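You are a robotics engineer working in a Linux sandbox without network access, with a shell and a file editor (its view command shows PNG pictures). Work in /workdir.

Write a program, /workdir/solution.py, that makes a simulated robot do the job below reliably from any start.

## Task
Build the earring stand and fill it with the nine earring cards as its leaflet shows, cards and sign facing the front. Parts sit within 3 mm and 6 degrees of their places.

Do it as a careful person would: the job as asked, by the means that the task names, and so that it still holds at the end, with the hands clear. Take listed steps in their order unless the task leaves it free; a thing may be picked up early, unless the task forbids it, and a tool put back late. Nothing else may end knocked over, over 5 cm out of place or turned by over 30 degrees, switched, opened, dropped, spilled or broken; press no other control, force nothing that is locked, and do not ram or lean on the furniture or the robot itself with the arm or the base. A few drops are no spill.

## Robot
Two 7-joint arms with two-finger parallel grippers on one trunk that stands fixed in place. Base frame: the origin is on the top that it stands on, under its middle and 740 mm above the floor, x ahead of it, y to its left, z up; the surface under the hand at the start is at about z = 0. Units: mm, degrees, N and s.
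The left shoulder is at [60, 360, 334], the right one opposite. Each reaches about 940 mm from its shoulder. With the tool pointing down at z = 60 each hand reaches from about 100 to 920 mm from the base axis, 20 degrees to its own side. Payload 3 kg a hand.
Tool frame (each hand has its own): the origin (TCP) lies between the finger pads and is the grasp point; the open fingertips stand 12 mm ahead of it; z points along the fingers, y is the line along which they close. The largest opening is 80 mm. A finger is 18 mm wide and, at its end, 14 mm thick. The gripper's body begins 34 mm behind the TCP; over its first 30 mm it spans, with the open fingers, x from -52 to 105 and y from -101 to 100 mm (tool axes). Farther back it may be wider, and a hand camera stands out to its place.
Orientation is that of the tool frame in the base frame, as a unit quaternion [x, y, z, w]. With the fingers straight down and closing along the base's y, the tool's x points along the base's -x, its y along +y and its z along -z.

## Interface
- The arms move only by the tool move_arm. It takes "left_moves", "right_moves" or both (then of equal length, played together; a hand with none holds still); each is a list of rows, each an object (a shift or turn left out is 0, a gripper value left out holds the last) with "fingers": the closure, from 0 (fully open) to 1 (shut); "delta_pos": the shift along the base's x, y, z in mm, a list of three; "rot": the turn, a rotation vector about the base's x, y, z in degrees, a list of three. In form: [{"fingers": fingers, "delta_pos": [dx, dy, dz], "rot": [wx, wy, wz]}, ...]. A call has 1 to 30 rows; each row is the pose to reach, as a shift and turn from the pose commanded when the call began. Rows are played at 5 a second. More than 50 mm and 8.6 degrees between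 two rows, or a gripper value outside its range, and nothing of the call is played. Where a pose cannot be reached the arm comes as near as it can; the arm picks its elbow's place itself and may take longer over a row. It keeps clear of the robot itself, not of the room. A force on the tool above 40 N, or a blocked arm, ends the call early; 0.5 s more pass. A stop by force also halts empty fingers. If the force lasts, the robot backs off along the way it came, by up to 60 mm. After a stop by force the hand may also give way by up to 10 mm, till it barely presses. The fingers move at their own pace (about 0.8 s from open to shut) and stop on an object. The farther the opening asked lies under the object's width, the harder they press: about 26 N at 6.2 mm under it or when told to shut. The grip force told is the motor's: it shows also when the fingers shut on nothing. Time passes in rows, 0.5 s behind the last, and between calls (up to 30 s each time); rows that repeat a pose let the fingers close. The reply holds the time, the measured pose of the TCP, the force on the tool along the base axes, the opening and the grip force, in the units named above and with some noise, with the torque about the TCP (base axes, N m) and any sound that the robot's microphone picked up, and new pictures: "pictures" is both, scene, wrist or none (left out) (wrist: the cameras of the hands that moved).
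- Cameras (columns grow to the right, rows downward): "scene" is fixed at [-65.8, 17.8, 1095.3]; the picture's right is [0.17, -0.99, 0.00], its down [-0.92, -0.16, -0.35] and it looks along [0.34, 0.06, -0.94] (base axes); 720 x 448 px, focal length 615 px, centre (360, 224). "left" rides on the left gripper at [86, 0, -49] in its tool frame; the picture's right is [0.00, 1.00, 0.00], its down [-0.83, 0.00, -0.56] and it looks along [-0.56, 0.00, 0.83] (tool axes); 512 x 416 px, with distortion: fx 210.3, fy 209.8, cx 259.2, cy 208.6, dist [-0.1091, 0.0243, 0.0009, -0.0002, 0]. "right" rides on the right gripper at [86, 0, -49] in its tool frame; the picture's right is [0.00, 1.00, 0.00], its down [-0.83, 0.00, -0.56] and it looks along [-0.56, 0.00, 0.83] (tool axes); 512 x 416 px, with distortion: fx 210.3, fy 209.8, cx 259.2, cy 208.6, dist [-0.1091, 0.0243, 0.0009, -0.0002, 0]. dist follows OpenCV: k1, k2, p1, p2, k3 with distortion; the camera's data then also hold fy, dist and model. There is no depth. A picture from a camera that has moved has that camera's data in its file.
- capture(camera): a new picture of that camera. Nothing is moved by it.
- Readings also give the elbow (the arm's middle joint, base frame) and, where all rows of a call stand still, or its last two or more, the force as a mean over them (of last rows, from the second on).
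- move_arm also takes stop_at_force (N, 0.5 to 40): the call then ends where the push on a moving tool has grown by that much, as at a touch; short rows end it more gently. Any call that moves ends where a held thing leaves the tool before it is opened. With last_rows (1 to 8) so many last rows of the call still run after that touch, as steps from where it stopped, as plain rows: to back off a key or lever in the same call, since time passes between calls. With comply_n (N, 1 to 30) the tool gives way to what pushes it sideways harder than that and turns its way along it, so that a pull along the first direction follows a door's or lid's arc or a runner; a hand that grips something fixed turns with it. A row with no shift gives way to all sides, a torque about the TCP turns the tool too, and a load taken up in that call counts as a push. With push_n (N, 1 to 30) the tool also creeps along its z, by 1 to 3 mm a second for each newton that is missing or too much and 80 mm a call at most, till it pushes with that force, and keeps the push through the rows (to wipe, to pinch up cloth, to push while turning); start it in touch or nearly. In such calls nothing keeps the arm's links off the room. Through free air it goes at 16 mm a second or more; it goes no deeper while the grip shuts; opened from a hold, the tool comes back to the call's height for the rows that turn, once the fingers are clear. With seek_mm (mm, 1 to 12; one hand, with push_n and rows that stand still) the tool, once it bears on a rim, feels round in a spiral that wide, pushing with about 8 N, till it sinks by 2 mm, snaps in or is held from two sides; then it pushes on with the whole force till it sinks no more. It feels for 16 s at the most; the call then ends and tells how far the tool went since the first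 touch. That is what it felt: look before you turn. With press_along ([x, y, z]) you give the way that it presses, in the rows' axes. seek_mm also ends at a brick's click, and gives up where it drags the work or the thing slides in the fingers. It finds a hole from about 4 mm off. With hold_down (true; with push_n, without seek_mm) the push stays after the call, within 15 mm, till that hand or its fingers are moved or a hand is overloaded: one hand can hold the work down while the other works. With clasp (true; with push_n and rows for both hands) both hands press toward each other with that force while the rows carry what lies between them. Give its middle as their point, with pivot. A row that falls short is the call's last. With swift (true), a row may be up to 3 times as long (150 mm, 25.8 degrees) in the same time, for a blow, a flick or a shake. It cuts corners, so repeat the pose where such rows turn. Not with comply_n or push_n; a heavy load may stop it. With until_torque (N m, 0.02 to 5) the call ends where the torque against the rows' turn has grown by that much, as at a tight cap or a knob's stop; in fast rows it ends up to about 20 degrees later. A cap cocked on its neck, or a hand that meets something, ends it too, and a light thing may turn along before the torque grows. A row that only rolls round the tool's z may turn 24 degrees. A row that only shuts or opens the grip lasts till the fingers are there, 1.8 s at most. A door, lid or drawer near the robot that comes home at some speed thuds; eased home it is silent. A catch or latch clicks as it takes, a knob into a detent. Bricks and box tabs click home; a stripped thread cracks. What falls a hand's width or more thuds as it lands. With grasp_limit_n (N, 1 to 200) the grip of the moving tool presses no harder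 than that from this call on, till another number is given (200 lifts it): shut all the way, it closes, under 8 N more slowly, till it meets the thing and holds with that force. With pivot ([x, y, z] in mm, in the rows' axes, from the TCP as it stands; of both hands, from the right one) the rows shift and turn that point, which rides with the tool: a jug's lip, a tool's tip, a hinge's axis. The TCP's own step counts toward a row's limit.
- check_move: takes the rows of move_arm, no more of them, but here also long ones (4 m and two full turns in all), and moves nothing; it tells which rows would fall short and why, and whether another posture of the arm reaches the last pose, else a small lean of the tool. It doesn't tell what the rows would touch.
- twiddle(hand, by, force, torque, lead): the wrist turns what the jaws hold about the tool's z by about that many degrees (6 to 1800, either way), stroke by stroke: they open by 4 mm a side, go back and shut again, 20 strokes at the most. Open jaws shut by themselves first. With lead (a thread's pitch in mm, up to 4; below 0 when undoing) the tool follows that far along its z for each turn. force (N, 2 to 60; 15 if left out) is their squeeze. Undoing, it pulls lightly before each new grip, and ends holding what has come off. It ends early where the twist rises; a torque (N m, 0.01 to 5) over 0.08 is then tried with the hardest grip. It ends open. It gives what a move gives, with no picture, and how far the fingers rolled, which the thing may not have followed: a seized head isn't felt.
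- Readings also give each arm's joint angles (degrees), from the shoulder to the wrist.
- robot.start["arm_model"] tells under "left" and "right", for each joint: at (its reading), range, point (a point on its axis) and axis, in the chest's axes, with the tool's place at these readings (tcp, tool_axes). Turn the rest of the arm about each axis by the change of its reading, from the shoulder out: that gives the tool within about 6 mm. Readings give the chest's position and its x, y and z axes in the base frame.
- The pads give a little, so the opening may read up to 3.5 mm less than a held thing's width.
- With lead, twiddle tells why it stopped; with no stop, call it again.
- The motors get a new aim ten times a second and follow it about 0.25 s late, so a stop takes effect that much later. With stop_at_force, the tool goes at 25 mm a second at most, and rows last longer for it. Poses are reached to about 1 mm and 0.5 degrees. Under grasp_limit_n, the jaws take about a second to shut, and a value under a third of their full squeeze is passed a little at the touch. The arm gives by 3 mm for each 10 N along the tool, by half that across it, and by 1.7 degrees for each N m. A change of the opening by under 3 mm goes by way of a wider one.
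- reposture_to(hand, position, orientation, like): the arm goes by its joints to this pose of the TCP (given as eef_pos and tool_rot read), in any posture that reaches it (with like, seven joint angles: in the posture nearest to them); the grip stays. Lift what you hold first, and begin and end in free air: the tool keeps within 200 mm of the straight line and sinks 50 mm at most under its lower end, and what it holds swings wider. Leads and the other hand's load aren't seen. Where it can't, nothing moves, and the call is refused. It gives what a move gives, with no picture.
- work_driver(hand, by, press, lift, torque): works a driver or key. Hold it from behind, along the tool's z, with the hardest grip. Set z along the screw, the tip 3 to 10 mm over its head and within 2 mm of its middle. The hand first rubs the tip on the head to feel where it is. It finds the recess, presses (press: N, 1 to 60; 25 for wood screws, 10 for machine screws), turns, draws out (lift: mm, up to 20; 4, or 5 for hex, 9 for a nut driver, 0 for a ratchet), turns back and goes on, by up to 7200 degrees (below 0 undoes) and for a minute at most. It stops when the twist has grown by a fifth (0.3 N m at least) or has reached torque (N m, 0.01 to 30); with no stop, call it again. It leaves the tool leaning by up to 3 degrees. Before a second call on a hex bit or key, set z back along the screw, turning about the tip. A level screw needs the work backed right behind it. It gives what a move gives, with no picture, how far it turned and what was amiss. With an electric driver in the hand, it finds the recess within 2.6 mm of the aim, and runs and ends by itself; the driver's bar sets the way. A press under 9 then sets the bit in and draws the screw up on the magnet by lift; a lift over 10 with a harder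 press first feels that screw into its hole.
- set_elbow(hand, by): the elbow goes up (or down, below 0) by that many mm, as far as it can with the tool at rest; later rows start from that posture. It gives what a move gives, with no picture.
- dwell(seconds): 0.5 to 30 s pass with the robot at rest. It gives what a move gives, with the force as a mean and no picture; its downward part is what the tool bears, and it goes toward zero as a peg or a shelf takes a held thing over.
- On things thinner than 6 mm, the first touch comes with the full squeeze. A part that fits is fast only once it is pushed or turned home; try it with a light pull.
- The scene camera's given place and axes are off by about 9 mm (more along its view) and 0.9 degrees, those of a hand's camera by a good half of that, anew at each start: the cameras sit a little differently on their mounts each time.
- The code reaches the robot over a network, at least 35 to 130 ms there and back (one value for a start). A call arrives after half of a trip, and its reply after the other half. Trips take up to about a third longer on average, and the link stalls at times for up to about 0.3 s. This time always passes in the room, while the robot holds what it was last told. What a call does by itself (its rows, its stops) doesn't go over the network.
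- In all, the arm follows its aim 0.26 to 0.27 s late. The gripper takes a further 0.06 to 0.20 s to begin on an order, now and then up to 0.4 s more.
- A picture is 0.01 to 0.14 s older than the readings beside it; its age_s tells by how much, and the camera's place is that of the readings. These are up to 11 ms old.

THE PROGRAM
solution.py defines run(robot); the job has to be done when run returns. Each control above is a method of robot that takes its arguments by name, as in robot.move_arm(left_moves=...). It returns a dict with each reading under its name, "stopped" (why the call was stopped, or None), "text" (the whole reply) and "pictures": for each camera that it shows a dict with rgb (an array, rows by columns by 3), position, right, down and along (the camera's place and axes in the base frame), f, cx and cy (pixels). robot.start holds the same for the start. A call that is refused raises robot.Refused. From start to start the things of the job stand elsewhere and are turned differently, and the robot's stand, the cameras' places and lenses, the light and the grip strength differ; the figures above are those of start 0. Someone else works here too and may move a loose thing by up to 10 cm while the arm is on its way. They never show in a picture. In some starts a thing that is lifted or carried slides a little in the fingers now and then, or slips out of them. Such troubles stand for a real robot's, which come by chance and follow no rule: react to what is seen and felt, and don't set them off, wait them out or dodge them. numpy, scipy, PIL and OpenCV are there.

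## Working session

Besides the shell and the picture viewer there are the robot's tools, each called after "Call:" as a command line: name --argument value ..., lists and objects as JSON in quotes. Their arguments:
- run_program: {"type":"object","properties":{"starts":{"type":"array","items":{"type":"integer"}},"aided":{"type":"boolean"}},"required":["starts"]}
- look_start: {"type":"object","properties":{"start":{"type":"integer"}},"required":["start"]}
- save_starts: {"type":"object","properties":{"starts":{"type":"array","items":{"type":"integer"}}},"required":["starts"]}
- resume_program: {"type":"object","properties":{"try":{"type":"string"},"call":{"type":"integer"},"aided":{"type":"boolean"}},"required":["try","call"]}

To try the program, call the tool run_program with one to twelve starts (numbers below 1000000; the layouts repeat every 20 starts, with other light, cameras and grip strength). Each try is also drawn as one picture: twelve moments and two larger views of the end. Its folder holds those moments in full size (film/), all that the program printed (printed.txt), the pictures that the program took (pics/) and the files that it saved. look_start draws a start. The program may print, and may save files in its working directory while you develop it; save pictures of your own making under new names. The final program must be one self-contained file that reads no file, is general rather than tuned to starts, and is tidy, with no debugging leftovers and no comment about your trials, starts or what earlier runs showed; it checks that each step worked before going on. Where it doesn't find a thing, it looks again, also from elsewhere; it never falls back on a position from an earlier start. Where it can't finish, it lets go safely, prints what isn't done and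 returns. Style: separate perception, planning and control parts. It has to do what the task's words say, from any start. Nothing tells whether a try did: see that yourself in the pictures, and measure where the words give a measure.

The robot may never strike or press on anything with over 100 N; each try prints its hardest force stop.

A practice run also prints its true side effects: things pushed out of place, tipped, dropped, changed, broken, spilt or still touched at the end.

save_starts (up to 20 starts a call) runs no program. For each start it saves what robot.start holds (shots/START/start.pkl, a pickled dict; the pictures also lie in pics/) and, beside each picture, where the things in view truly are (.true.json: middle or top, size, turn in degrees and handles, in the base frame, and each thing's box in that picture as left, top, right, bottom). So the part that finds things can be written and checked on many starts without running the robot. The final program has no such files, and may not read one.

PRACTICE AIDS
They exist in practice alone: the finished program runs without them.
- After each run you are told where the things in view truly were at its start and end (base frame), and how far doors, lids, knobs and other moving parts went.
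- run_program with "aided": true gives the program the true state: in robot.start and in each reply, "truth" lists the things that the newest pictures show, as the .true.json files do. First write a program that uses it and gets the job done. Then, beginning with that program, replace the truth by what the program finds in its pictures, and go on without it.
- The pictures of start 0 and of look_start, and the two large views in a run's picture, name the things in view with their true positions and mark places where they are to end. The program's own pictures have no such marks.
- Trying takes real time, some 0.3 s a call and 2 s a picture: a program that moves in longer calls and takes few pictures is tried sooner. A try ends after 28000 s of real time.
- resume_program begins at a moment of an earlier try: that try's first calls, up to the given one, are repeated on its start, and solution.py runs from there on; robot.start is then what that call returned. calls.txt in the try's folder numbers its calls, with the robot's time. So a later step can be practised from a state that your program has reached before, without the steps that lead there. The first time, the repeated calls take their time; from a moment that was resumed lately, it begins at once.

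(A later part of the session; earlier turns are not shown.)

Call:
run_program --starts '[0,1,3,4,5,6,7,8,9]' --aided true

```text
start 0: the program ran to its end; ended at 101 s after 60 calls; force stops 0; side effects: none; picture: runs/012_start0/film.png
truly, at the start (base frame, mm): stepped cheek middle [282.0, -97.0, 66.0], turned -85.0 degrees; sign post middle [381.0, -88.0, 112.0], turned -85.0 degrees; stepped cheek middle [285.0, -141.0, 66.0], turned -85.0 degrees; sign post middle [385.0, -132.0, 112.0], turned -85.0 degrees; slotted rail middle [346.0, -209.0, 10.0], turned -1.0 degrees; slotted rail middle [391.0, -254.0, 10.0], turned 2.0 degrees; slotted rail middle [287.0, -339.0, 10.0], turned 11.0 degrees; earring sign middle [428.0, 361.0, 18.0], turned -107.0 degrees; pink drop earring card middle [235.0, 308.0, 38.0], turned -87.0 degrees; daisy earring card middle [231.0, 367.0, 38.0], turned -87.0 degrees; pink drop earring card middle [280.0, 311.0, 38.0], turned -87.0 degrees; daisy earring card middle [276.0, 370.0, 38.0], turned -87.0 degrees; yellow hoop earring card middle [238.0, 249.0, 38.0], turned -87.0 degrees; daisy earring card middle [321.0, 372.0, 38.0], turned -87.0 degrees; yellow hoop earring card middle [283.0, 252.0, 38.0], turned -87.0 degrees; pink drop earring card middle [324.0, 313.0, 38.0], turned -87.0 degrees
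truly, at the end (base frame, mm): stepped cheek middle [282.0, -97.0, 66.0], turned -85.0 degrees; sign post middle [381.0, -88.0, 112.0], turned -85.0 degrees; stepped cheek middle [285.0, -141.0, 66.0], turned -85.0 degrees; sign post middle [385.0, -132.0, 112.0], turned -85.0 degrees; slotted rail middle [346.0, -209.0, 10.0], turned -1.0 degrees; slotted rail middle [391.0, -254.0, 10.0], turned 2.0 degrees; slotted rail middle [287.0, -339.0, 10.0], turned 11.0 degrees; earring sign middle [428.0, 361.0, 18.0], turned -107.0 degrees; pink drop earring card middle [235.0, 308.0, 38.0], turned -87.0 degrees; daisy earring card middle [231.0, 367.0, 38.0], turned -87.0 degrees; pink drop earring card middle [280.0, 311.0, 38.0], turned -87.0 degrees; daisy earring card middle [276.0, 370.0, 38.0], turned -87.0 degrees; yellow hoop earring card middle [238.0, 249.0, 38.0], turned -87.0 degrees; daisy earring card middle [321.0, 372.0, 38.0], turned -87.0 degrees; yellow hoop earring card middle [283.0, 252.0, 38.0], turned -87.0 degrees; pink drop earring card middle [324.0, 313.0, 38.0], turned -87.0 degrees

start 1: the program ran to its end; ended at 108 s after 61 calls; force stops 0; side effects: none; picture: runs/012_start1/film.png
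truly, at the start (base frame, mm): stepped cheek middle [324.0, -238.0, 66.0], turned -100.0 degrees; sign post middle [422.0, -255.0, 112.0], turned -100.0 degrees; stepped cheek middle [316.0, -281.0, 66.0], turned -100.0 degrees; sign post middle [415.0, -298.0, 112.0], turned -100.0 degrees; slotted rail middle [381.0, -353.0, 10.0], turned 2.0 degrees; slotted rail middle [375.0, -408.0, 10.0], turned -9.0 degrees; slotted rail middle [319.0, -500.0, 10.0], turned -6.0 degrees; earring sign middle [420.0, 164.0, 18.0], turned 113.0 degrees; pink drop earring card middle [220.0, 181.0, 38.0], turned -92.0 degrees; daisy earring card middle [222.0, 240.0, 38.0], turned -92.0 degrees; pink drop earring card middle [265.0, 179.0, 38.0], turned -92.0 degrees; daisy earring card middle [267.0, 238.0, 38.0], turned -92.0 degrees; yellow hoop earring card middle [218.0, 122.0, 38.0], turned -92.0 degrees; daisy earring card middle [312.0, 237.0, 38.0], turned -92.0 degrees; yellow hoop earring card middle [263.0, 121.0, 38.0], turned -92.0 degrees; pink drop earring card middle [310.0, 178.0, 38.0], turned -92.0 degrees
truly, at the end (base frame, mm): stepped cheek middle [324.0, -238.0, 66.0], turned -100.0 degrees; sign post middle [422.0, -255.0, 112.0], turned -100.0 degrees; stepped cheek middle [316.0, -281.0, 66.0], turned -100.0 degrees; sign post middle [415.0, -298.0, 112.0], turned -100.0 degrees; slotted rail middle [381.0, -353.0, 10.0], turned 2.0 degrees; slotted rail middle [375.0, -408.0, 10.0], turned -9.0 degrees; slotted rail middle [319.0, -500.0, 10.0], turned -6.0 degrees; earring sign middle [420.0, 164.0, 18.0], turned 113.0 degrees; pink drop earring card middle [220.0, 181.0, 38.0], turned -92.0 degrees; daisy earring card middle [222.0, 240.0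, 38.0], turned -92.0 degrees; pink drop earring card middle [265.0, 179.0, 38.0], turned -92.0 degrees; daisy earring card middle [267.0, 238.0, 38.0], turned -92.0 degrees; yellow hoop earring card middle [218.0, 122.0, 38.0], turned -92.0 degrees; daisy earring card middle [312.0, 237.0, 38.0], turned -92.0 degrees; yellow hoop earring card middle [263.0, 121.0, 38.0], turned -92.0 degrees; pink drop earring card middle [310.0, 178.0, 38.0], turned -92.0 degrees

start 3: the program ran to its end; ended at 104 s after 60 calls; force stops 0; side effects: none; picture: runs/012_start3/film.png
truly, at the start (base frame, mm): stepped cheek middle [325.0, -94.0, 66.0], turned -86.0 degrees; sign post middle [425.0, -88.0, 112.0], turned -86.0 degrees; stepped cheek middle [328.0, -138.0, 66.0], turned -86.0 degrees; sign post middle [428.0, -132.0, 112.0], turned -86.0 degrees; slotted rail middle [242.0, -202.0, 10.0], turned 4.0 degrees; slotted rail middle [316.0, -250.0, 10.0], turned 0.0 degrees; slotted rail middle [312.0, -334.0, 10.0], turned -17.0 degrees; earring sign middle [448.0, 297.0, 18.0], turned -102.0 degrees; pink drop earring card middle [251.0, 337.0, 38.0], turned -102.0 degrees; daisy earring card middle [263.0, 395.0, 38.0], turned -102.0 degrees; pink drop earring card middle [295.0, 328.0, 38.0], turned -102.0 degrees; daisy earring card middle [307.0, 385.0, 38.0], turned -102.0 degrees; yellow hoop earring card middle [239.0, 279.0, 38.0], turned -102.0 degrees; daisy earring card middle [351.0, 376.0, 38.0], turned -102.0 degrees; yellow hoop earring card middle [283.0, 270.0, 38.0], turned -102.0 degrees; pink drop earring card middle [339.0, 319.0, 38.0], turned -102.0 degrees
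truly, at the end (base frame, mm): stepped cheek middle [325.0, -94.0, 66.0], turned -86.0 degrees; sign post middle [425.0, -88.0, 112.0], turned -86.0 degrees; stepped cheek middle [328.0, -138.0, 66.0], turned -86.0 degrees; sign post middle [428.0, -132.0, 112.0], turned -86.0 degrees; slotted rail middle [242.0, -202.0, 10.0], turned 4.0 degrees; slotted rail middle [316.0, -250.0, 10.0], turned 0.0 degrees; slotted rail middle [312.0, -334.0, 10.0], turned -17.0 degrees; earring sign middle [448.0, 297.0, 18.0], turned -102.0 degrees; pink drop earring card middle [251.0, 337.0, 38.0], turned -102.0 degrees; daisy earring card middle [263.0, 395.0, 38.0], turned -102.0 degrees; pink drop earring card middle [295.0, 328.0, 38.0], turned -102.0 degrees; daisy earring card middle [307.0, 385.0, 38.0], turned -102.0 degrees; yellow hoop earring card middle [239.0, 279.0, 38.0], turned -102.0 degrees; daisy earring card middle [351.0, 376.0, 38.0], turned -102.0 degrees; yellow hoop earring card middle [283.0, 270.0, 38.0], turned -102.0 degrees; pink drop earring card middle [339.0, 319.0, 38.0], turned -102.0 degrees

start 4: the program ran to its end; ended at 105 s after 59 calls; force stops 0; side effects: none; picture: runs/012_start4/film.png
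truly, at the start (base frame, mm): stepped cheek middle [361.0, -244.0, 66.0], turned -96.0 degrees; sign post middle [460.0, -254.0, 112.0], turned -96.0 degrees; stepped cheek middle [356.0, -288.0, 66.0], turned -96.0 degrees; sign post middle [456.0, -298.0, 112.0], turned -96.0 degrees; slotted rail middle [363.0, -353.0, 10.0], turned 4.0 degrees; slotted rail middle [355.0, -396.0, 10.0], turned 0.0 degrees; slotted rail middle [269.0, -477.0, 10.0], turned 9.0 degrees; earring sign middle [418.0, 157.0, 18.0], turned -83.0 degrees; pink drop earring card middle [181.0, 209.0, 38.0], turned -113.0 degrees; daisy earring card middle [204.0, 264.0, 38.0], turned -113.0 degrees; pink drop earring card middle [222.0, 192.0, 38.0], turned -113.0 degrees; daisy earring card middle [245.0, 246.0, 38.0], turned -113.0 degrees; yellow hoop earring card middle [158.0, 155.0, 38.0], turned -113.0 degrees; daisy earring card middle [287.0, 228.0, 38.0], turned -113.0 degrees; yellow hoop earring card middle [199.0, 138.0, 38.0], turned -113.0 degrees; pink drop earring card middle [264.0, 174.0, 38.0], turned -113.0 degrees
truly, at the end (base frame, mm): stepped cheek middle [361.0, -244.0, 66.0], turned -96.0 degrees; sign post middle [460.0, -254.0, 112.0], turned -96.0 degrees; stepped cheek middle [356.0, -288.0, 66.0], turned -96.0 degrees; sign post middle [456.0, -298.0, 112.0], turned -96.0 degrees; slotted rail middle [363.0, -353.0, 10.0], turned 4.0 degrees; slotted rail middle [355.0, -396.0, 10.0], turned 0.0 degrees; slotted rail middle [269.0, -477.0, 10.0], turned 9.0 degrees; earring sign middle [418.0, 157.0, 18.0], turned -83.0 degrees; pink drop earring card middle [181.0, 209.0, 38.0], turned -113.0 degrees; daisy earring card middle [204.0, 264.0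, 38.0], turned -113.0 degrees; pink drop earring card middle [222.0, 192.0, 38.0], turned -113.0 degrees; daisy earring card middle [245.0, 246.0, 38.0], turned -113.0 degrees; yellow hoop earring card middle [158.0, 155.0, 38.0], turned -113.0 degrees; daisy earring card middle [287.0, 228.0, 38.0], turned -113.0 degrees; yellow hoop earring card middle [199.0, 138.0, 38.0], turned -113.0 degrees; pink drop earring card middle [264.0, 174.0, 38.0], turned -113.0 degrees

start 5: the program ran to its end; ended at 103 s after 61 calls; force stops 0; side effects: none; picture: runs/012_start5/film.png
truly, at the start (base frame, mm): stepped cheek middle [322.0, -245.0, 66.0], turned -92.0 degrees; sign post middle [422.0, -247.0, 112.0], turned -92.0 degrees; stepped cheek middle [321.0, -289.0, 66.0], turned -92.0 degrees; sign post middle [421.0, -291.0, 112.0], turned -92.0 degrees; slotted rail middle [382.0, -356.0, 10.0], turned -2.0 degrees; slotted rail middle [351.0, -403.0, 10.0], turned 1.0 degrees; slotted rail middle [393.0, -481.0, 10.0], turned 17.0 degrees; earring sign middle [407.0, 199.0, 18.0], turned -103.0 degrees; pink drop earring card middle [192.0, 205.0, 38.0], turned -87.0 degrees; daisy earring card middle [190.0, 264.0, 38.0], turned -87.0 degrees; pink drop earring card middle [237.0, 207.0, 38.0], turned -87.0 degrees; daisy earring card middle [235.0, 266.0, 38.0], turned -87.0 degrees; yellow hoop earring card middle [195.0, 146.0, 38.0], turned -87.0 degrees; daisy earring card middle [280.0, 268.0, 38.0], turned -87.0 degrees; yellow hoop earring card middle [240.0, 148.0, 38.0], turned -87.0 degrees; pink drop earring card middle [282.0, 209.0, 38.0], turned -87.0 degrees
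truly, at the end (base frame, mm): stepped cheek middle [322.0, -245.0, 66.0], turned -92.0 degrees; sign post middle [422.0, -247.0, 112.0], turned -92.0 degrees; stepped cheek middle [321.0, -289.0, 66.0], turned -92.0 degrees; sign post middle [421.0, -291.0, 112.0], turned -92.0 degrees; slotted rail middle [382.0, -356.0, 10.0], turned -2.0 degrees; slotted rail middle [351.0, -403.0, 10.0], turned 1.0 degrees; slotted rail middle [393.0, -481.0, 10.0], turned 17.0 degrees; earring sign middle [407.0, 199.0, 18.0], turned -103.0 degrees; pink drop earring card middle [192.0, 205.0, 38.0], turned -87.0 degrees; daisy earring card middle [190.0, 264.0, 38.0], turned -87.0 degrees; pink drop earring card middle [237.0, 207.0, 38.0], turned -87.0 degrees; daisy earring card middle [235.0, 266.0, 38.0], turned -87.0 degrees; yellow hoop earring card middle [195.0, 146.0, 38.0], turned -87.0 degrees; daisy earring card middle [280.0, 268.0, 38.0], turned -87.0 degrees; yellow hoop earring card middle [240.0, 148.0, 38.0], turned -87.0 degrees; pink drop earring card middle [282.0, 209.0, 38.0], turned -87.0 degrees

start 6: the program ran to its end; ended at 109 s after 59 calls; force stops 0; side effects: none; picture: runs/012_start6/film.png
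truly, at the start (base frame, mm): stepped cheek middle [299.0, -186.0, 66.0], turned -59.0 degrees; sign post middle [385.0, -135.0, 112.0], turned -59.0 degrees; stepped cheek middle [322.0, -224.0, 66.0], turned -59.0 degrees; sign post middle [407.0, -173.0, 112.0], turned -59.0 degrees; slotted rail middle [338.0, -410.0, 10.0], turned 179.0 degrees; slotted rail middle [494.0, -202.0, 10.0], turned 103.0 degrees; slotted rail middle [267.0, -341.0, 10.0], turned -9.0 degrees; earring sign middle [456.0, 217.0, 18.0], turned -91.0 degrees; pink drop earring card middle [298.0, 301.0, 38.0], turned -86.0 degrees; daisy earring card middle [294.0, 360.0, 38.0], turned -86.0 degrees; pink drop earring card middle [343.0, 304.0, 38.0], turned -86.0 degrees; daisy earring card middle [339.0, 363.0, 38.0], turned -86.0 degrees; yellow hoop earring card middle [302.0, 242.0, 38.0], turned -86.0 degrees; daisy earring card middle [384.0, 366.0, 38.0], turned -86.0 degrees; yellow hoop earring card middle [347.0, 245.0, 38.0], turned -86.0 degrees; pink drop earring card middle [388.0, 307.0, 38.0], turned -86.0 degrees
truly, at the end (base frame, mm): stepped cheek middle [299.0, -186.0, 66.0], turned -59.0 degrees; sign post middle [385.0, -135.0, 112.0], turned -59.0 degrees; stepped cheek middle [322.0, -224.0, 66.0], turned -59.0 degrees; sign post middle [407.0, -173.0, 112.0], turned -59.0 degrees; slotted rail middle [338.0, -410.0, 10.0], turned 179.0 degrees; slotted rail middle [494.0, -202.0, 10.0], turned 103.0 degrees; slotted rail middle [267.0, -341.0, 10.0], turned -9.0 degrees; earring sign middle [456.0, 217.0, 18.0], turned -91.0 degrees; pink drop earring card middle [298.0, 301.0, 38.0], turned -86.0 degrees; daisy earring card middle [294.0, 360.0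, 38.0], turned -86.0 degrees; pink drop earring card middle [343.0, 304.0, 38.0], turned -86.0 degrees; daisy earring card middle [339.0, 363.0, 38.0], turned -86.0 degrees; yellow hoop earring card middle [302.0, 242.0, 38.0], turned -86.0 degrees; daisy earring card middle [384.0, 366.0, 38.0], turned -86.0 degrees; yellow hoop earring card middle [347.0, 245.0, 38.0], turned -86.0 degrees; pink drop earring card middle [388.0, 307.0, 38.0], turned -86.0 degrees

start 7: the program ran to its end; ended at 129 s after 78 calls; force stops 0; side effects: none; picture: runs/012_start7/film.png
truly, at the start (base frame, mm): stepped cheek middle [366.0, -134.0, 66.0], turned -88.0 degrees; sign post middle [466.0, -131.0, 112.0], turned -88.0 degrees; stepped cheek middle [368.0, -178.0, 66.0], turned -88.0 degrees; sign post middle [468.0, -175.0, 112.0], turned -88.0 degrees; slotted rail middle [359.0, -248.0, 10.0], turned 3.0 degrees; slotted rail middle [411.0, -308.0, 10.0], turned -170.0 degrees; slotted rail middle [309.0, -391.0, 10.0], turned -169.0 degrees; earring sign middle [460.0, 275.0, 18.0], turned -90.0 degrees; pink drop earring card middle [301.0, 330.0, 38.0], turned -104.0 degrees; daisy earring card middle [315.0, 388.0, 38.0], turned -104.0 degrees; pink drop earring card middle [344.0, 319.0, 38.0], turned -104.0 degrees; daisy earring card middle [359.0, 377.0, 38.0], turned -104.0 degrees; yellow hoop earring card middle [286.0, 273.0, 38.0], turned -104.0 degrees; daisy earring card middle [402.0, 366.0, 38.0], turned -104.0 degrees; yellow hoop earring card middle [330.0, 262.0, 38.0], turned -104.0 degrees; pink drop earring card middle [388.0, 308.0, 38.0], turned -104.0 degrees
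truly, at the end (base frame, mm): stepped cheek middle [366.0, -134.0, 66.0], turned -88.0 degrees; sign post middle [466.0, -131.0, 112.0], turned -88.0 degrees; stepped cheek middle [368.0, -178.0, 66.0], turned -88.0 degrees; sign post middle [468.0, -175.0, 112.0], turned -88.0 degrees; slotted rail middle [359.0, -248.0, 10.0], turned 3.0 degrees; slotted rail middle [411.0, -308.0, 10.0], turned -170.0 degrees; slotted rail middle [309.0, -391.0, 10.0], turned -169.0 degrees; earring sign middle [460.0, 275.0, 18.0], turned -90.0 degrees; pink drop earring card middle [301.0, 330.0, 38.0], turned -104.0 degrees; daisy earring card middle [315.0, 388.0, 38.0], turned -104.0 degrees; pink drop earring card middle [344.0, 319.0, 38.0], turned -104.0 degrees; daisy earring card middle [359.0, 377.0, 38.0], turned -104.0 degrees; yellow hoop earring card middle [286.0, 273.0, 38.0], turned -104.0 degrees; daisy earring card middle [402.0, 366.0, 38.0], turned -104.0 degrees; yellow hoop earring card middle [330.0, 262.0, 38.0], turned -104.0 degrees; pink drop earring card middle [388.0, 308.0, 38.0], turned -104.0 degrees

start 8: the program ran to its end; ended at 110 s after 61 calls; force stops 0; side effects: none; picture: runs/012_start8/film.png
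truly, at the start (base frame, mm): stepped cheek middle [281.0, -202.0, 66.0], turned -91.0 degrees; sign post middle [381.0, -203.0, 112.0], turned -91.0 degrees; stepped cheek middle [281.0, -246.0, 66.0], turned -91.0 degrees; sign post middle [381.0, -247.0, 112.0], turned -91.0 degrees; slotted rail middle [350.0, -298.0, 10.0], turned -3.0 degrees; slotted rail middle [236.0, -352.0, 10.0], turned 3.0 degrees; slotted rail middle [392.0, -427.0, 10.0], turned -18.0 degrees; earring sign middle [442.0, 261.0, 18.0], turned -87.0 degrees; pink drop earring card middle [275.0, 216.0, 38.0], turned -81.0 degrees; daisy earring card middle [266.0, 274.0, 38.0], turned -81.0 degrees; pink drop earring card middle [320.0, 223.0, 38.0], turned -81.0 degrees; daisy earring card middle [310.0, 281.0, 38.0], turned -81.0 degrees; yellow hoop earring card middle [285.0, 157.0, 38.0], turned -81.0 degrees; daisy earring card middle [355.0, 288.0, 38.0], turned -81.0 degrees; yellow hoop earring card middle [329.0, 165.0, 38.0], turned -81.0 degrees; pink drop earring card middle [364.0, 230.0, 38.0], turned -81.0 degrees
truly, at the end (base frame, mm): stepped cheek middle [281.0, -202.0, 66.0], turned -91.0 degrees; sign post middle [381.0, -203.0, 112.0], turned -91.0 degrees; stepped cheek middle [281.0, -246.0, 66.0], turned -91.0 degrees; sign post middle [381.0, -247.0, 112.0], turned -91.0 degrees; slotted rail middle [350.0, -298.0, 10.0], turned -3.0 degrees; slotted rail middle [236.0, -352.0, 10.0], turned 3.0 degrees; slotted rail middle [392.0, -427.0, 10.0], turned -18.0 degrees; earring sign middle [442.0, 261.0, 18.0], turned -87.0 degrees; pink drop earring card middle [275.0, 216.0, 38.0], turned -81.0 degrees; daisy earring card middle [266.0, 274.0, 38.0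], turned -81.0 degrees; pink drop earring card middle [320.0, 223.0, 38.0], turned -81.0 degrees; yellow hoop earring card middle [285.0, 157.0, 38.0], turned -81.0 degrees; yellow hoop earring card middle [329.0, 165.0, 38.0], turned -81.0 degrees; yellow hoop earring card middle [374.0, 172.0, 38.0], turned -81.0 degrees; earring stand leaflet middle [603.0, 99.0, 133.0], turned -92.0 degrees; earring stand base middle [330.0, -20.0, 13.0], turned -90.0 degrees

start 9: the program ran to its end; ended at 105 s after 61 calls; force stops 0; side effects: none; picture: runs/012_start9/film.png
truly, at the start (base frame, mm): stepped cheek middle [301.0, -247.0, 66.0], turned -91.0 degrees; sign post middle [401.0, -248.0, 112.0], turned -91.0 degrees; stepped cheek middle [300.0, -291.0, 66.0], turned -91.0 degrees; sign post middle [400.0, -292.0, 112.0], turned -91.0 degrees; slotted rail middle [295.0, -345.0, 10.0], turned -6.0 degrees; slotted rail middle [355.0, -396.0, 10.0], turned 0.0 degrees; slotted rail middle [326.0, -478.0, 10.0], turned -23.0 degrees; earring sign middle [433.0, 207.0, 18.0], turned 115.0 degrees; pink drop earring card middle [196.0, 205.0, 38.0], turned -97.0 degrees; daisy earring card middle [203.0, 263.0, 38.0], turned -97.0 degrees; pink drop earring card middle [240.0, 199.0, 38.0], turned -97.0 degrees; daisy earring card middle [247.0, 258.0, 38.0], turned -97.0 degrees; yellow hoop earring card middle [189.0, 146.0, 38.0], turned -97.0 degrees; daisy earring card middle [292.0, 253.0, 38.0], turned -97.0 degrees; yellow hoop earring card middle [234.0, 141.0, 38.0], turned -97.0 degrees; pink drop earring card middle [285.0, 194.0, 38.0], turned -97.0 degrees
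truly, at the end (base frame, mm): stepped cheek middle [301.0, -247.0, 66.0], turned -91.0 degrees; sign post middle [401.0, -248.0, 112.0], turned -91.0 degrees; stepped cheek middle [300.0, -291.0, 66.0], turned -91.0 degrees; sign post middle [400.0, -292.0, 112.0], turned -91.0 degrees; slotted rail middle [295.0, -345.0, 10.0], turned -6.0 degrees; slotted rail middle [355.0, -396.0, 10.0], turned 0.0 degrees; slotted rail middle [326.0, -478.0, 10.0], turned -23.0 degrees; earring sign middle [433.0, 207.0, 18.0], turned 115.0 degrees; pink drop earring card middle [196.0, 205.0, 38.0], turned -97.0 degrees; daisy earring card middle [203.0, 263.0, 38.0], turned -97.0 degrees; pink drop earring card middle [240.0, 199.0, 38.0], turned -97.0 degrees; daisy earring card middle [247.0, 258.0, 38.0], turned -97.0 degrees; yellow hoop earring card middle [189.0, 146.0, 38.0], turned -97.0 degrees; daisy earring card middle [292.0, 253.0, 38.0], turned -97.0 degrees; yellow hoop earring card middle [234.0, 141.0, 38.0], turned -97.0 degrees; pink drop earring card middle [285.0, 194.0, 38.0], turned -97.0 degrees
```

Call:
run_program --starts '[10,11,12,13,14,15,16,17,18]' --aided true

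```text
start 10: the program ran to its end; ended at 109 s after 59 calls; force stops 0; side effects: none; picture: runs/013_start10/film.png
truly, at the start (base frame, mm): stepped cheek middle [422.0, -197.0, 66.0], turned -92.0 degrees; sign post middle [522.0, -201.0, 112.0], turned -92.0 degrees; stepped cheek middle [420.0, -241.0, 66.0], turned -92.0 degrees; sign post middle [520.0, -245.0, 112.0], turned -92.0 degrees; slotted rail middle [414.0, -305.0, 10.0], turned -2.0 degrees; slotted rail middle [356.0, -351.0, 10.0], turned 3.0 degrees; slotted rail middle [319.0, -436.0, 10.0], turned -6.0 degrees; earring sign middle [474.0, 196.0, 18.0], turned -98.0 degrees; pink drop earring card middle [285.0, 240.0, 38.0], turned -75.0 degrees; daisy earring card middle [269.0, 297.0, 38.0], turned -75.0 degrees; pink drop earring card middle [329.0, 252.0, 38.0], turned -75.0 degrees; daisy earring card middle [313.0, 309.0, 38.0], turned -75.0 degrees; yellow hoop earring card middle [301.0, 183.0, 38.0], turned -75.0 degrees; daisy earring card middle [356.0, 321.0, 38.0], turned -75.0 degrees; yellow hoop earring card middle [344.0, 195.0, 38.0], turned -75.0 degrees; pink drop earring card middle [372.0, 264.0, 38.0], turned -75.0 degrees
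truly, at the end (base frame, mm): stepped cheek middle [422.0, -197.0, 66.0], turned -92.0 degrees; sign post middle [522.0, -201.0, 112.0], turned -92.0 degrees; stepped cheek middle [420.0, -241.0, 66.0], turned -92.0 degrees; sign post middle [520.0, -245.0, 112.0], turned -92.0 degrees; slotted rail middle [414.0, -305.0, 10.0], turned -2.0 degrees; slotted rail middle [356.0, -351.0, 10.0], turned 3.0 degrees; slotted rail middle [319.0, -436.0, 10.0], turned -6.0 degrees; earring sign middle [474.0, 196.0, 18.0], turned -98.0 degrees; pink drop earring card middle [285.0, 240.0, 38.0], turned -75.0 degrees; daisy earring card middle [269.0, 297.0, 38.0], turned -75.0 degrees; pink drop earring card middle [329.0, 252.0, 38.0], turned -75.0 degrees; daisy earring card middle [313.0, 309.0, 38.0], turned -75.0 degrees; yellow hoop earring card middle [301.0, 183.0, 38.0], turned -75.0 degrees; daisy earring card middle [356.0, 321.0, 38.0], turned -75.0 degrees; yellow hoop earring card middle [344.0, 195.0, 38.0], turned -75.0 degrees; pink drop earring card middle [372.0, 264.0, 38.0], turned -75.0 degrees

start 11: the program crashed; ended at 3 s after 2 calls; force stops 1, the hardest at 50 N; side effects: none; picture: runs/013_start11/film.png
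truly, at the start (base frame, mm): stepped cheek middle [188.0, -125.0, 66.0], turned -81.0 degrees; sign post middle [287.0, -109.0, 112.0], turned -81.0 degrees; stepped cheek middle [195.0, -168.0, 66.0], turned -81.0 degrees; sign post middle [294.0, -153.0, 112.0], turned -81.0 degrees; slotted rail middle [540.0, 16.0, 10.0], turned 65.0 degrees; slotted rail middle [494.0, -152.0, 10.0], turned 175.0 degrees; slotted rail middle [443.0, -222.0, 10.0], turned 1.0 degrees; earring sign middle [410.0, 325.0, 18.0], turned -90.0 degrees; pink drop earring card middle [248.0, 371.0, 38.0], turned -105.0 degrees; daisy earring card middle [264.0, 428.0, 38.0], turned -105.0 degrees; pink drop earring card middle [291.0, 360.0, 38.0], turned -105.0 degrees; daisy earring card middle [307.0, 416.0, 38.0], turned -105.0 degrees; yellow hoop earring card middle [232.0, 315.0, 38.0], turned -105.0 degrees; daisy earring card middle [350.0, 405.0, 38.0], turned -105.0 degrees; yellow hoop earring card middle [276.0, 303.0, 38.0], turned -105.0 degrees; pink drop earring card middle [335.0, 348.0, 38.0], turned -105.0 degrees
truly, at the end (base frame, mm): stepped cheek middle [188.0, -125.0, 66.0], turned -81.0 degrees; sign post middle [287.0, -109.0, 112.0], turned -81.0 degrees; stepped cheek middle [195.0, -168.0, 66.0], turned -81.0 degrees; sign post middle [294.0, -153.0, 112.0], turned -81.0 degrees; slotted rail middle [540.0, 16.0, 10.0], turned 65.0 degrees; slotted rail middle [494.0, -152.0, 10.0], turned 175.0 degrees; slotted rail middle [443.0, -222.0, 10.0], turned 1.0 degrees; earring sign middle [410.0, 325.0, 18.0], turned -90.0 degrees; pink drop earring card middle [248.0, 371.0, 38.0], turned -105.0 degrees; daisy earring card middle [264.0, 428.0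, 38.0], turned -105.0 degrees; pink drop earring card middle [291.0, 360.0, 38.0], turned -105.0 degrees; daisy earring card middle [307.0, 416.0, 38.0], turned -105.0 degrees; yellow hoop earring card middle [232.0, 315.0, 38.0], turned -105.0 degrees; daisy earring card middle [350.0, 405.0, 38.0], turned -105.0 degrees; yellow hoop earring card middle [276.0, 303.0, 38.0], turned -105.0 degrees; pink drop earring card middle [335.0, 348.0, 38.0], turned -105.0 degrees
Traceback (most recent call last):
  File "solution.py", line 1196, in run
    try: main(r)
         ~~~~^^^
  File "solution.py", line 1207, in run
    d=Driver(robot); s=Survey(d); s.run()
                                  ~~~~~^^
  File "solution.py", line 1139, in run
    self.overview(410, (560, 170))
    ~~~~~~~~~~~~~^^^^^^^^^^^^^^^^^
  File "solution.py", line 1106, in overview
    self.take(lambda arm: [Sight((x, y * arm.side, 0), 0, 90, 440, swing=10, roll_cost=2) for y in ys])
    ~~~~~~~~~^^^^^^^^^^^^^^^^^^^^^^^^^^^^^^^^^^^^^^^^^^^^^^^^^^^^^^^^^^^^^^^^^^^^^^^^^^^^^^^^^^^^^^^^^^
  File "solution.py", line 1100, in take
    views += [self.driver.look_at(arm, sight) for sight in sights_of(arm)]
              ~~~~~~~~~~~~~~~~~~~^^^^^^^^^^^^
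  File "solution.py", line 1073, in look_at
    if self.travel(arm, joints):
       ~~~~~~~~~~~^^^^^^^^^^^^^
  File "solution.py", line 1063, in travel
    raise Trouble(f"the {arm.hand} arm was stopped on its way")
<run_path>.Trouble: the right arm was stopped on its way

start 12: the program ran to its end; ended at 152 s after 93 calls; force stops 0; side effects: none; picture: runs/013_start12/film.png
truly, at the start (base frame, mm): stepped cheek middle [218.0, 262.0, 66.0], turned -86.0 degrees; sign post middle [317.0, 268.0, 112.0], turned -86.0 degrees; stepped cheek middle [220.0, 218.0, 66.0], turned -86.0 degrees; sign post middle [320.0, 224.0, 112.0], turned -86.0 degrees; slotted rail middle [349.0, 148.0, 10.0], turned -9.0 degrees; slotted rail middle [304.0, -17.0, 10.0], turned -3.0 degrees; slotted rail middle [309.0, 68.0, 10.0], turned 7.0 degrees; earring sign middle [463.0, 634.0, 18.0], turned -92.0 degrees; pink drop earring card middle [205.0, 677.0, 38.0], turned -91.0 degrees; daisy earring card middle [206.0, 736.0, 38.0], turned -91.0 degrees; pink drop earring card middle [250.0, 677.0, 38.0], turned -91.0 degrees; daisy earring card middle [251.0, 736.0, 38.0], turned -91.0 degrees; yellow hoop earring card middle [205.0, 618.0, 38.0], turned -91.0 degrees; daisy earring card middle [296.0, 735.0, 38.0], turned -91.0 degrees; yellow hoop earring card middle [250.0, 618.0, 38.0], turned -91.0 degrees; pink drop earring card middle [295.0, 676.0, 38.0], turned -91.0 degrees
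truly, at the end (base frame, mm): stepped cheek middle [218.0, 262.0, 66.0], turned -86.0 degrees; stepped cheek middle [220.0, 218.0, 66.0], turned -86.0 degrees; slotted rail middle [349.0, 148.0, 10.0], turned -9.0 degrees; slotted rail middle [304.0, -17.0, 10.0], turned -3.0 degrees; slotted rail middle [309.0, 68.0, 10.0], turned 7.0 degrees; earring sign middle [463.0, 634.0, 18.0], turned -92.0 degrees; pink drop earring card middle [205.0, 677.0, 38.0], turned -91.0 degrees; daisy earring card middle [206.0, 736.0, 38.0], turned -91.0 degrees; pink drop earring card middle [250.0, 677.0, 38.0], turned -91.0 degrees; daisy earring card middle [251.0, 736.0, 38.0], turned -91.0 degrees; yellow hoop earring card middle [205.0, 618.0, 38.0], turned -91.0 degrees; daisy earring card middle [296.0, 735.0, 38.0], turned -91.0 degrees; yellow hoop earring card middle [250.0, 618.0, 38.0], turned -91.0 degrees; pink drop earring card middle [295.0, 676.0, 38.0], turned -91.0 degrees; yellow hoop earring card middle [295.0, 617.0, 38.0], turned -91.0 degrees; earring stand leaflet middle [616.0, 643.0, 133.0], turned -93.0 degrees

start 13: the program ran to its end; ended at 107 s after 62 calls; force stops 0; side effects: none; picture: runs/013_start13/film.png
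truly, at the start (base frame, mm): stepped cheek middle [233.0, -231.0, 66.0], turned -96.0 degrees; sign post middle [332.0, -241.0, 112.0], turned -96.0 degrees; stepped cheek middle [228.0, -275.0, 66.0], turned -96.0 degrees; sign post middle [328.0, -285.0, 112.0], turned -96.0 degrees; slotted rail middle [492.0, -191.0, 10.0], turned 100.0 degrees; slotted rail middle [363.0, -352.0, 10.0], turned -11.0 degrees; slotted rail middle [360.0, -484.0, 10.0], turned 15.0 degrees; earring sign middle [460.0, 204.0, 18.0], turned -90.0 degrees; pink drop earring card middle [217.0, 163.0, 38.0], turned -70.0 degrees; daisy earring card middle [197.0, 218.0, 38.0], turned -70.0 degrees; pink drop earring card middle [260.0, 178.0, 38.0], turned -70.0 degrees; daisy earring card middle [239.0, 234.0, 38.0], turned -70.0 degrees; yellow hoop earring card middle [238.0, 107.0, 38.0], turned -70.0 degrees; daisy earring card middle [282.0, 249.0, 38.0], turned -70.0 degrees; yellow hoop earring card middle [280.0, 123.0, 38.0], turned -70.0 degrees; pink drop earring card middle [302.0, 194.0, 38.0], turned -70.0 degrees
truly, at the end (base frame, mm): stepped cheek middle [233.0, -231.0, 66.0], turned -96.0 degrees; sign post middle [332.0, -241.0, 112.0], turned -96.0 degrees; stepped cheek middle [228.0, -275.0, 66.0], turned -96.0 degrees; sign post middle [328.0, -285.0, 112.0], turned -96.0 degrees; slotted rail middle [492.0, -191.0, 10.0], turned 100.0 degrees; slotted rail middle [363.0, -352.0, 10.0], turned -11.0 degrees; slotted rail middle [360.0, -484.0, 10.0], turned 15.0 degrees; earring sign middle [460.0, 204.0, 18.0], turned -90.0 degrees; pink drop earring card middle [217.0, 163.0, 38.0], turned -70.0 degrees; daisy earring card middle [197.0, 218.0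, 38.0], turned -70.0 degrees; pink drop earring card middle [260.0, 178.0, 38.0], turned -70.0 degrees; daisy earring card middle [239.0, 234.0, 38.0], turned -70.0 degrees; yellow hoop earring card middle [238.0, 107.0, 38.0], turned -70.0 degrees; daisy earring card middle [282.0, 249.0, 38.0], turned -70.0 degrees; yellow hoop earring card middle [280.0, 123.0, 38.0], turned -70.0 degrees; pink drop earring card middle [302.0, 194.0, 38.0], turned -70.0 degrees

start 14: the program ran to its end; ended at 110 s after 62 calls; force stops 0; side effects: none; picture: runs/013_start14/film.png
truly, at the start (base frame, mm): stepped cheek middle [203.0, 172.0, 66.0], turned -96.0 degrees; sign post middle [303.0, 162.0, 112.0], turned -96.0 degrees; stepped cheek middle [198.0, 129.0, 66.0], turned -96.0 degrees; sign post middle [298.0, 118.0, 112.0], turned -96.0 degrees; slotted rail middle [354.0, 71.0, 10.0], turned 0.0 degrees; slotted rail middle [336.0, -8.0, 10.0], turned -9.0 degrees; slotted rail middle [243.0, -116.0, 10.0], turned 1.0 degrees; earring sign middle [402.0, 629.0, 18.0], turned -96.0 degrees; pink drop earring card middle [230.0, 559.0, 38.0], turned -81.0 degrees; daisy earring card middle [221.0, 617.0, 38.0], turned -81.0 degrees; pink drop earring card middle [274.0, 566.0, 38.0], turned -81.0 degrees; daisy earring card middle [265.0, 624.0, 38.0], turned -81.0 degrees; yellow hoop earring card middle [239.0, 500.0, 38.0], turned -81.0 degrees; daisy earring card middle [310.0, 631.0, 38.0], turned -81.0 degrees; yellow hoop earring card middle [283.0, 507.0, 38.0], turned -81.0 degrees; pink drop earring card middle [319.0, 572.0, 38.0], turned -81.0 degrees
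truly, at the end (base frame, mm): stepped cheek middle [203.0, 172.0, 66.0], turned -96.0 degrees; sign post middle [303.0, 162.0, 112.0], turned -96.0 degrees; stepped cheek middle [198.0, 129.0, 66.0], turned -96.0 degrees; sign post middle [298.0, 118.0, 112.0], turned -96.0 degrees; slotted rail middle [354.0, 71.0, 10.0], turned 0.0 degrees; slotted rail middle [336.0, -8.0, 10.0], turned -9.0 degrees; slotted rail middle [243.0, -116.0, 10.0], turned 1.0 degrees; pink drop earring card middle [230.0, 559.0, 38.0], turned -81.0 degrees; daisy earring card middle [221.0, 617.0, 38.0], turned -81.0 degrees; pink drop earring card middle [274.0, 566.0, 38.0], turned -81.0 degrees; daisy earring card middle [265.0, 624.0, 38.0], turned -81.0 degrees; yellow hoop earring card middle [239.0, 500.0, 38.0], turned -81.0 degrees; yellow hoop earring card middle [283.0, 507.0, 38.0], turned -81.0 degrees; pink drop earring card middle [319.0, 572.0, 38.0], turned -81.0 degrees; yellow hoop earring card middle [328.0, 514.0, 38.0], turned -81.0 degrees; earring stand leaflet middle [607.0, 426.0, 133.0], turned -84.0 degrees

start 15: the program ran to its end; ended at 106 s after 61 calls; force stops 0; side effects: none; picture: runs/013_start15/film.png
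truly, at the start (base frame, mm): stepped cheek middle [212.0, 137.0, 66.0], turned -102.0 degrees; sign post middle [310.0, 116.0, 112.0], turned -102.0 degrees; stepped cheek middle [203.0, 94.0, 66.0], turned -102.0 degrees; sign post middle [301.0, 73.0, 112.0], turned -102.0 degrees; slotted rail middle [351.0, 8.0, 10.0], turned 2.0 degrees; slotted rail middle [546.0, 127.0, 10.0], turned 101.0 degrees; slotted rail middle [384.0, -98.0, 10.0], turned 172.0 degrees; earring sign middle [424.0, 542.0, 18.0], turned 59.0 degrees; pink drop earring card middle [227.0, 599.0, 38.0], turned -82.0 degrees; daisy earring card middle [219.0, 657.0, 38.0], turned -82.0 degrees; pink drop earring card middle [272.0, 605.0, 38.0], turned -82.0 degrees; daisy earring card middle [263.0, 663.0, 38.0], turned -82.0 degrees; yellow hoop earring card middle [236.0, 540.0, 38.0], turned -82.0 degrees; daisy earring card middle [308.0, 670.0, 38.0], turned -82.0 degrees; yellow hoop earring card middle [280.0, 547.0, 38.0], turned -82.0 degrees; pink drop earring card middle [316.0, 612.0, 38.0], turned -82.0 degrees
truly, at the end (base frame, mm): sign post middle [310.0, 116.0, 112.0], turned -102.0 degrees; sign post middle [301.0, 73.0, 112.0], turned -102.0 degrees; slotted rail middle [351.0, 8.0, 10.0], turned 2.0 degrees; slotted rail middle [546.0, 127.0, 10.0], turned 101.0 degrees; slotted rail middle [384.0, -98.0, 10.0], turned 172.0 degrees; earring sign middle [424.0, 542.0, 18.0], turned 59.0 degrees; pink drop earring card middle [227.0, 599.0, 38.0], turned -82.0 degrees; daisy earring card middle [219.0, 657.0, 38.0], turned -82.0 degrees; pink drop earring card middle [272.0, 605.0, 38.0], turned -82.0 degrees; daisy earring card middle [263.0, 663.0, 38.0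], turned -82.0 degrees; yellow hoop earring card middle [236.0, 540.0, 38.0], turned -82.0 degrees; daisy earring card middle [308.0, 670.0, 38.0], turned -82.0 degrees; yellow hoop earring card middle [280.0, 547.0, 38.0], turned -82.0 degrees; pink drop earring card middle [316.0, 612.0, 38.0], turned -82.0 degrees; yellow hoop earring card middle [325.0, 553.0, 38.0], turned -82.0 degrees; earring stand leaflet middle [609.0, 569.0, 133.0], turned -89.0 degrees

start 16: the program ran to its end; ended at 107 s after 59 calls; force stops 0; side effects: none; picture: runs/013_start16/film.png
truly, at the start (base frame, mm): stepped cheek middle [319.0, -128.0, 66.0], turned -96.0 degrees; sign post middle [418.0, -138.0, 112.0], turned -96.0 degrees; stepped cheek middle [314.0, -172.0, 66.0], turned -96.0 degrees; sign post middle [414.0, -182.0, 112.0], turned -96.0 degrees; slotted rail middle [316.0, -253.0, 10.0], turned -177.0 degrees; slotted rail middle [409.0, -300.0, 10.0], turned -3.0 degrees; slotted rail middle [381.0, -367.0, 10.0], turned -13.0 degrees; earring sign middle [428.0, 306.0, 18.0], turned 104.0 degrees; pink drop earring card middle [250.0, 325.0, 38.0], turned -99.0 degrees; daisy earring card middle [259.0, 383.0, 38.0], turned -99.0 degrees; pink drop earring card middle [294.0, 318.0, 38.0], turned -99.0 degrees; daisy earring card middle [304.0, 376.0, 38.0], turned -99.0 degrees; yellow hoop earring card middle [240.0, 267.0, 38.0], turned -99.0 degrees; daisy earring card middle [348.0, 369.0, 38.0], turned -99.0 degrees; yellow hoop earring card middle [285.0, 260.0, 38.0], turned -99.0 degrees; pink drop earring card middle [339.0, 311.0, 38.0], turned -99.0 degrees
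truly, at the end (base frame, mm): stepped cheek middle [319.0, -128.0, 66.0], turned -96.0 degrees; sign post middle [418.0, -138.0, 112.0], turned -96.0 degrees; stepped cheek middle [314.0, -172.0, 66.0], turned -96.0 degrees; sign post middle [414.0, -182.0, 112.0], turned -96.0 degrees; slotted rail middle [316.0, -253.0, 10.0], turned -177.0 degrees; slotted rail middle [409.0, -300.0, 10.0], turned -3.0 degrees; slotted rail middle [381.0, -367.0, 10.0], turned -13.0 degrees; earring sign middle [428.0, 306.0, 18.0], turned 104.0 degrees; pink drop earring card middle [250.0, 325.0, 38.0], turned -99.0 degrees; daisy earring card middle [259.0, 383.0, 38.0], turned -99.0 degrees; pink drop earring card middle [294.0, 318.0, 38.0], turned -99.0 degrees; daisy earring card middle [304.0, 376.0, 38.0], turned -99.0 degrees; yellow hoop earring card middle [240.0, 267.0, 38.0], turned -99.0 degrees; daisy earring card middle [348.0, 369.0, 38.0], turned -99.0 degrees; yellow hoop earring card middle [285.0, 260.0, 38.0], turned -99.0 degrees; pink drop earring card middle [339.0, 311.0, 38.0], turned -99.0 degrees

start 17: the program ran to its end; ended at 113 s after 62 calls; force stops 0; side effects: none; picture: runs/013_start17/film.png
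truly, at the start (base frame, mm): stepped cheek middle [348.0, -144.0, 66.0], turned -79.0 degrees; sign post middle [446.0, -124.0, 112.0], turned -79.0 degrees; stepped cheek middle [357.0, -187.0, 66.0], turned -79.0 degrees; sign post middle [455.0, -167.0, 112.0], turned -79.0 degrees; slotted rail middle [355.0, -247.0, 10.0], turned 0.0 degrees; slotted rail middle [355.0, -296.0, 10.0], turned 0.0 degrees; slotted rail middle [359.0, -385.0, 10.0], turned -163.0 degrees; earring sign middle [441.0, 305.0, 18.0], turned -90.0 degrees; pink drop earring card middle [237.0, 328.0, 38.0], turned -112.0 degrees; daisy earring card middle [260.0, 383.0, 38.0], turned -112.0 degrees; pink drop earring card middle [279.0, 311.0, 38.0], turned -112.0 degrees; daisy earring card middle [301.0, 366.0, 38.0], turned -112.0 degrees; yellow hoop earring card middle [215.0, 273.0, 38.0], turned -112.0 degrees; daisy earring card middle [343.0, 348.0, 38.0], turned -112.0 degrees; yellow hoop earring card middle [257.0, 256.0, 38.0], turned -112.0 degrees; pink drop earring card middle [321.0, 294.0, 38.0], turned -112.0 degrees
truly, at the end (base frame, mm): stepped cheek middle [348.0, -144.0, 66.0], turned -79.0 degrees; sign post middle [446.0, -124.0, 112.0], turned -79.0 degrees; stepped cheek middle [357.0, -187.0, 66.0], turned -79.0 degrees; sign post middle [455.0, -167.0, 112.0], turned -79.0 degrees; slotted rail middle [355.0, -247.0, 10.0], turned 0.0 degrees; slotted rail middle [355.0, -296.0, 10.0], turned 0.0 degrees; slotted rail middle [359.0, -385.0, 10.0], turned -163.0 degrees; earring sign middle [441.0, 305.0, 18.0], turned -90.0 degrees; pink drop earring card middle [237.0, 328.0, 38.0], turned -112.0 degrees; daisy earring card middle [260.0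, 383.0, 38.0], turned -112.0 degrees; pink drop earring card middle [279.0, 311.0, 38.0], turned -112.0 degrees; daisy earring card middle [301.0, 366.0, 38.0], turned -112.0 degrees; yellow hoop earring card middle [215.0, 273.0, 38.0], turned -112.0 degrees; yellow hoop earring card middle [257.0, 256.0, 38.0], turned -112.0 degrees; pink drop earring card middle [321.0, 294.0, 38.0], turned -112.0 degrees; yellow hoop earring card middle [298.0, 239.0, 38.0], turned -112.0 degrees

start 18: the program ran to its end; ended at 104 s after 60 calls; force stops 0; side effects: none; picture: runs/013_start18/film.png
truly, at the start (base frame, mm): stepped cheek middle [234.0, -182.0, 66.0], turned -87.0 degrees; sign post middle [334.0, -177.0, 112.0], turned -87.0 degrees; stepped cheek middle [236.0, -226.0, 66.0], turned -87.0 degrees; sign post middle [336.0, -221.0, 112.0], turned -87.0 degrees; slotted rail middle [394.0, -286.0, 10.0], turned -6.0 degrees; slotted rail middle [364.0, -344.0, 10.0], turned 4.0 degrees; slotted rail middle [348.0, -434.0, 10.0], turned -6.0 degrees; earring sign middle [445.0, 191.0, 18.0], turned -95.0 degrees; pink drop earring card middle [197.0, 245.0, 38.0], turned -75.0 degrees; daisy earring card middle [182.0, 302.0, 38.0], turned -75.0 degrees; pink drop earring card middle [240.0, 257.0, 38.0], turned -75.0 degrees; daisy earring card middle [225.0, 314.0, 38.0], turned -75.0 degrees; yellow hoop earring card middle [212.0, 188.0, 38.0], turned -75.0 degrees; daisy earring card middle [268.0, 325.0, 38.0], turned -75.0 degrees; yellow hoop earring card middle [256.0, 200.0, 38.0], turned -75.0 degrees; pink drop earring card middle [284.0, 268.0, 38.0], turned -75.0 degrees
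truly, at the end (base frame, mm): stepped cheek middle [234.0, -182.0, 66.0], turned -87.0 degrees; sign post middle [334.0, -177.0, 112.0], turned -87.0 degrees; stepped cheek middle [236.0, -226.0, 66.0], turned -87.0 degrees; sign post middle [336.0, -221.0, 112.0], turned -87.0 degrees; slotted rail middle [394.0, -286.0, 10.0], turned -6.0 degrees; slotted rail middle [364.0, -344.0, 10.0], turned 4.0 degrees; slotted rail middle [348.0, -434.0, 10.0], turned -6.0 degrees; earring sign middle [445.0, 191.0, 18.0], turned -95.0 degrees; pink drop earring card middle [197.0, 245.0, 38.0], turned -75.0 degrees; daisy earring card middle [182.0, 302.0, 38.0], turned -75.0 degrees; pink drop earring card middle [240.0, 257.0, 38.0], turned -75.0 degrees; daisy earring card middle [225.0, 314.0, 38.0], turned -75.0 degrees; yellow hoop earring card middle [212.0, 188.0, 38.0], turned -75.0 degrees; daisy earring card middle [268.0, 325.0, 38.0], turned -75.0 degrees; yellow hoop earring card middle [256.0, 200.0, 38.0], turned -75.0 degrees; pink drop earring card middle [284.0, 268.0, 38.0], turned -75.0 degrees
```

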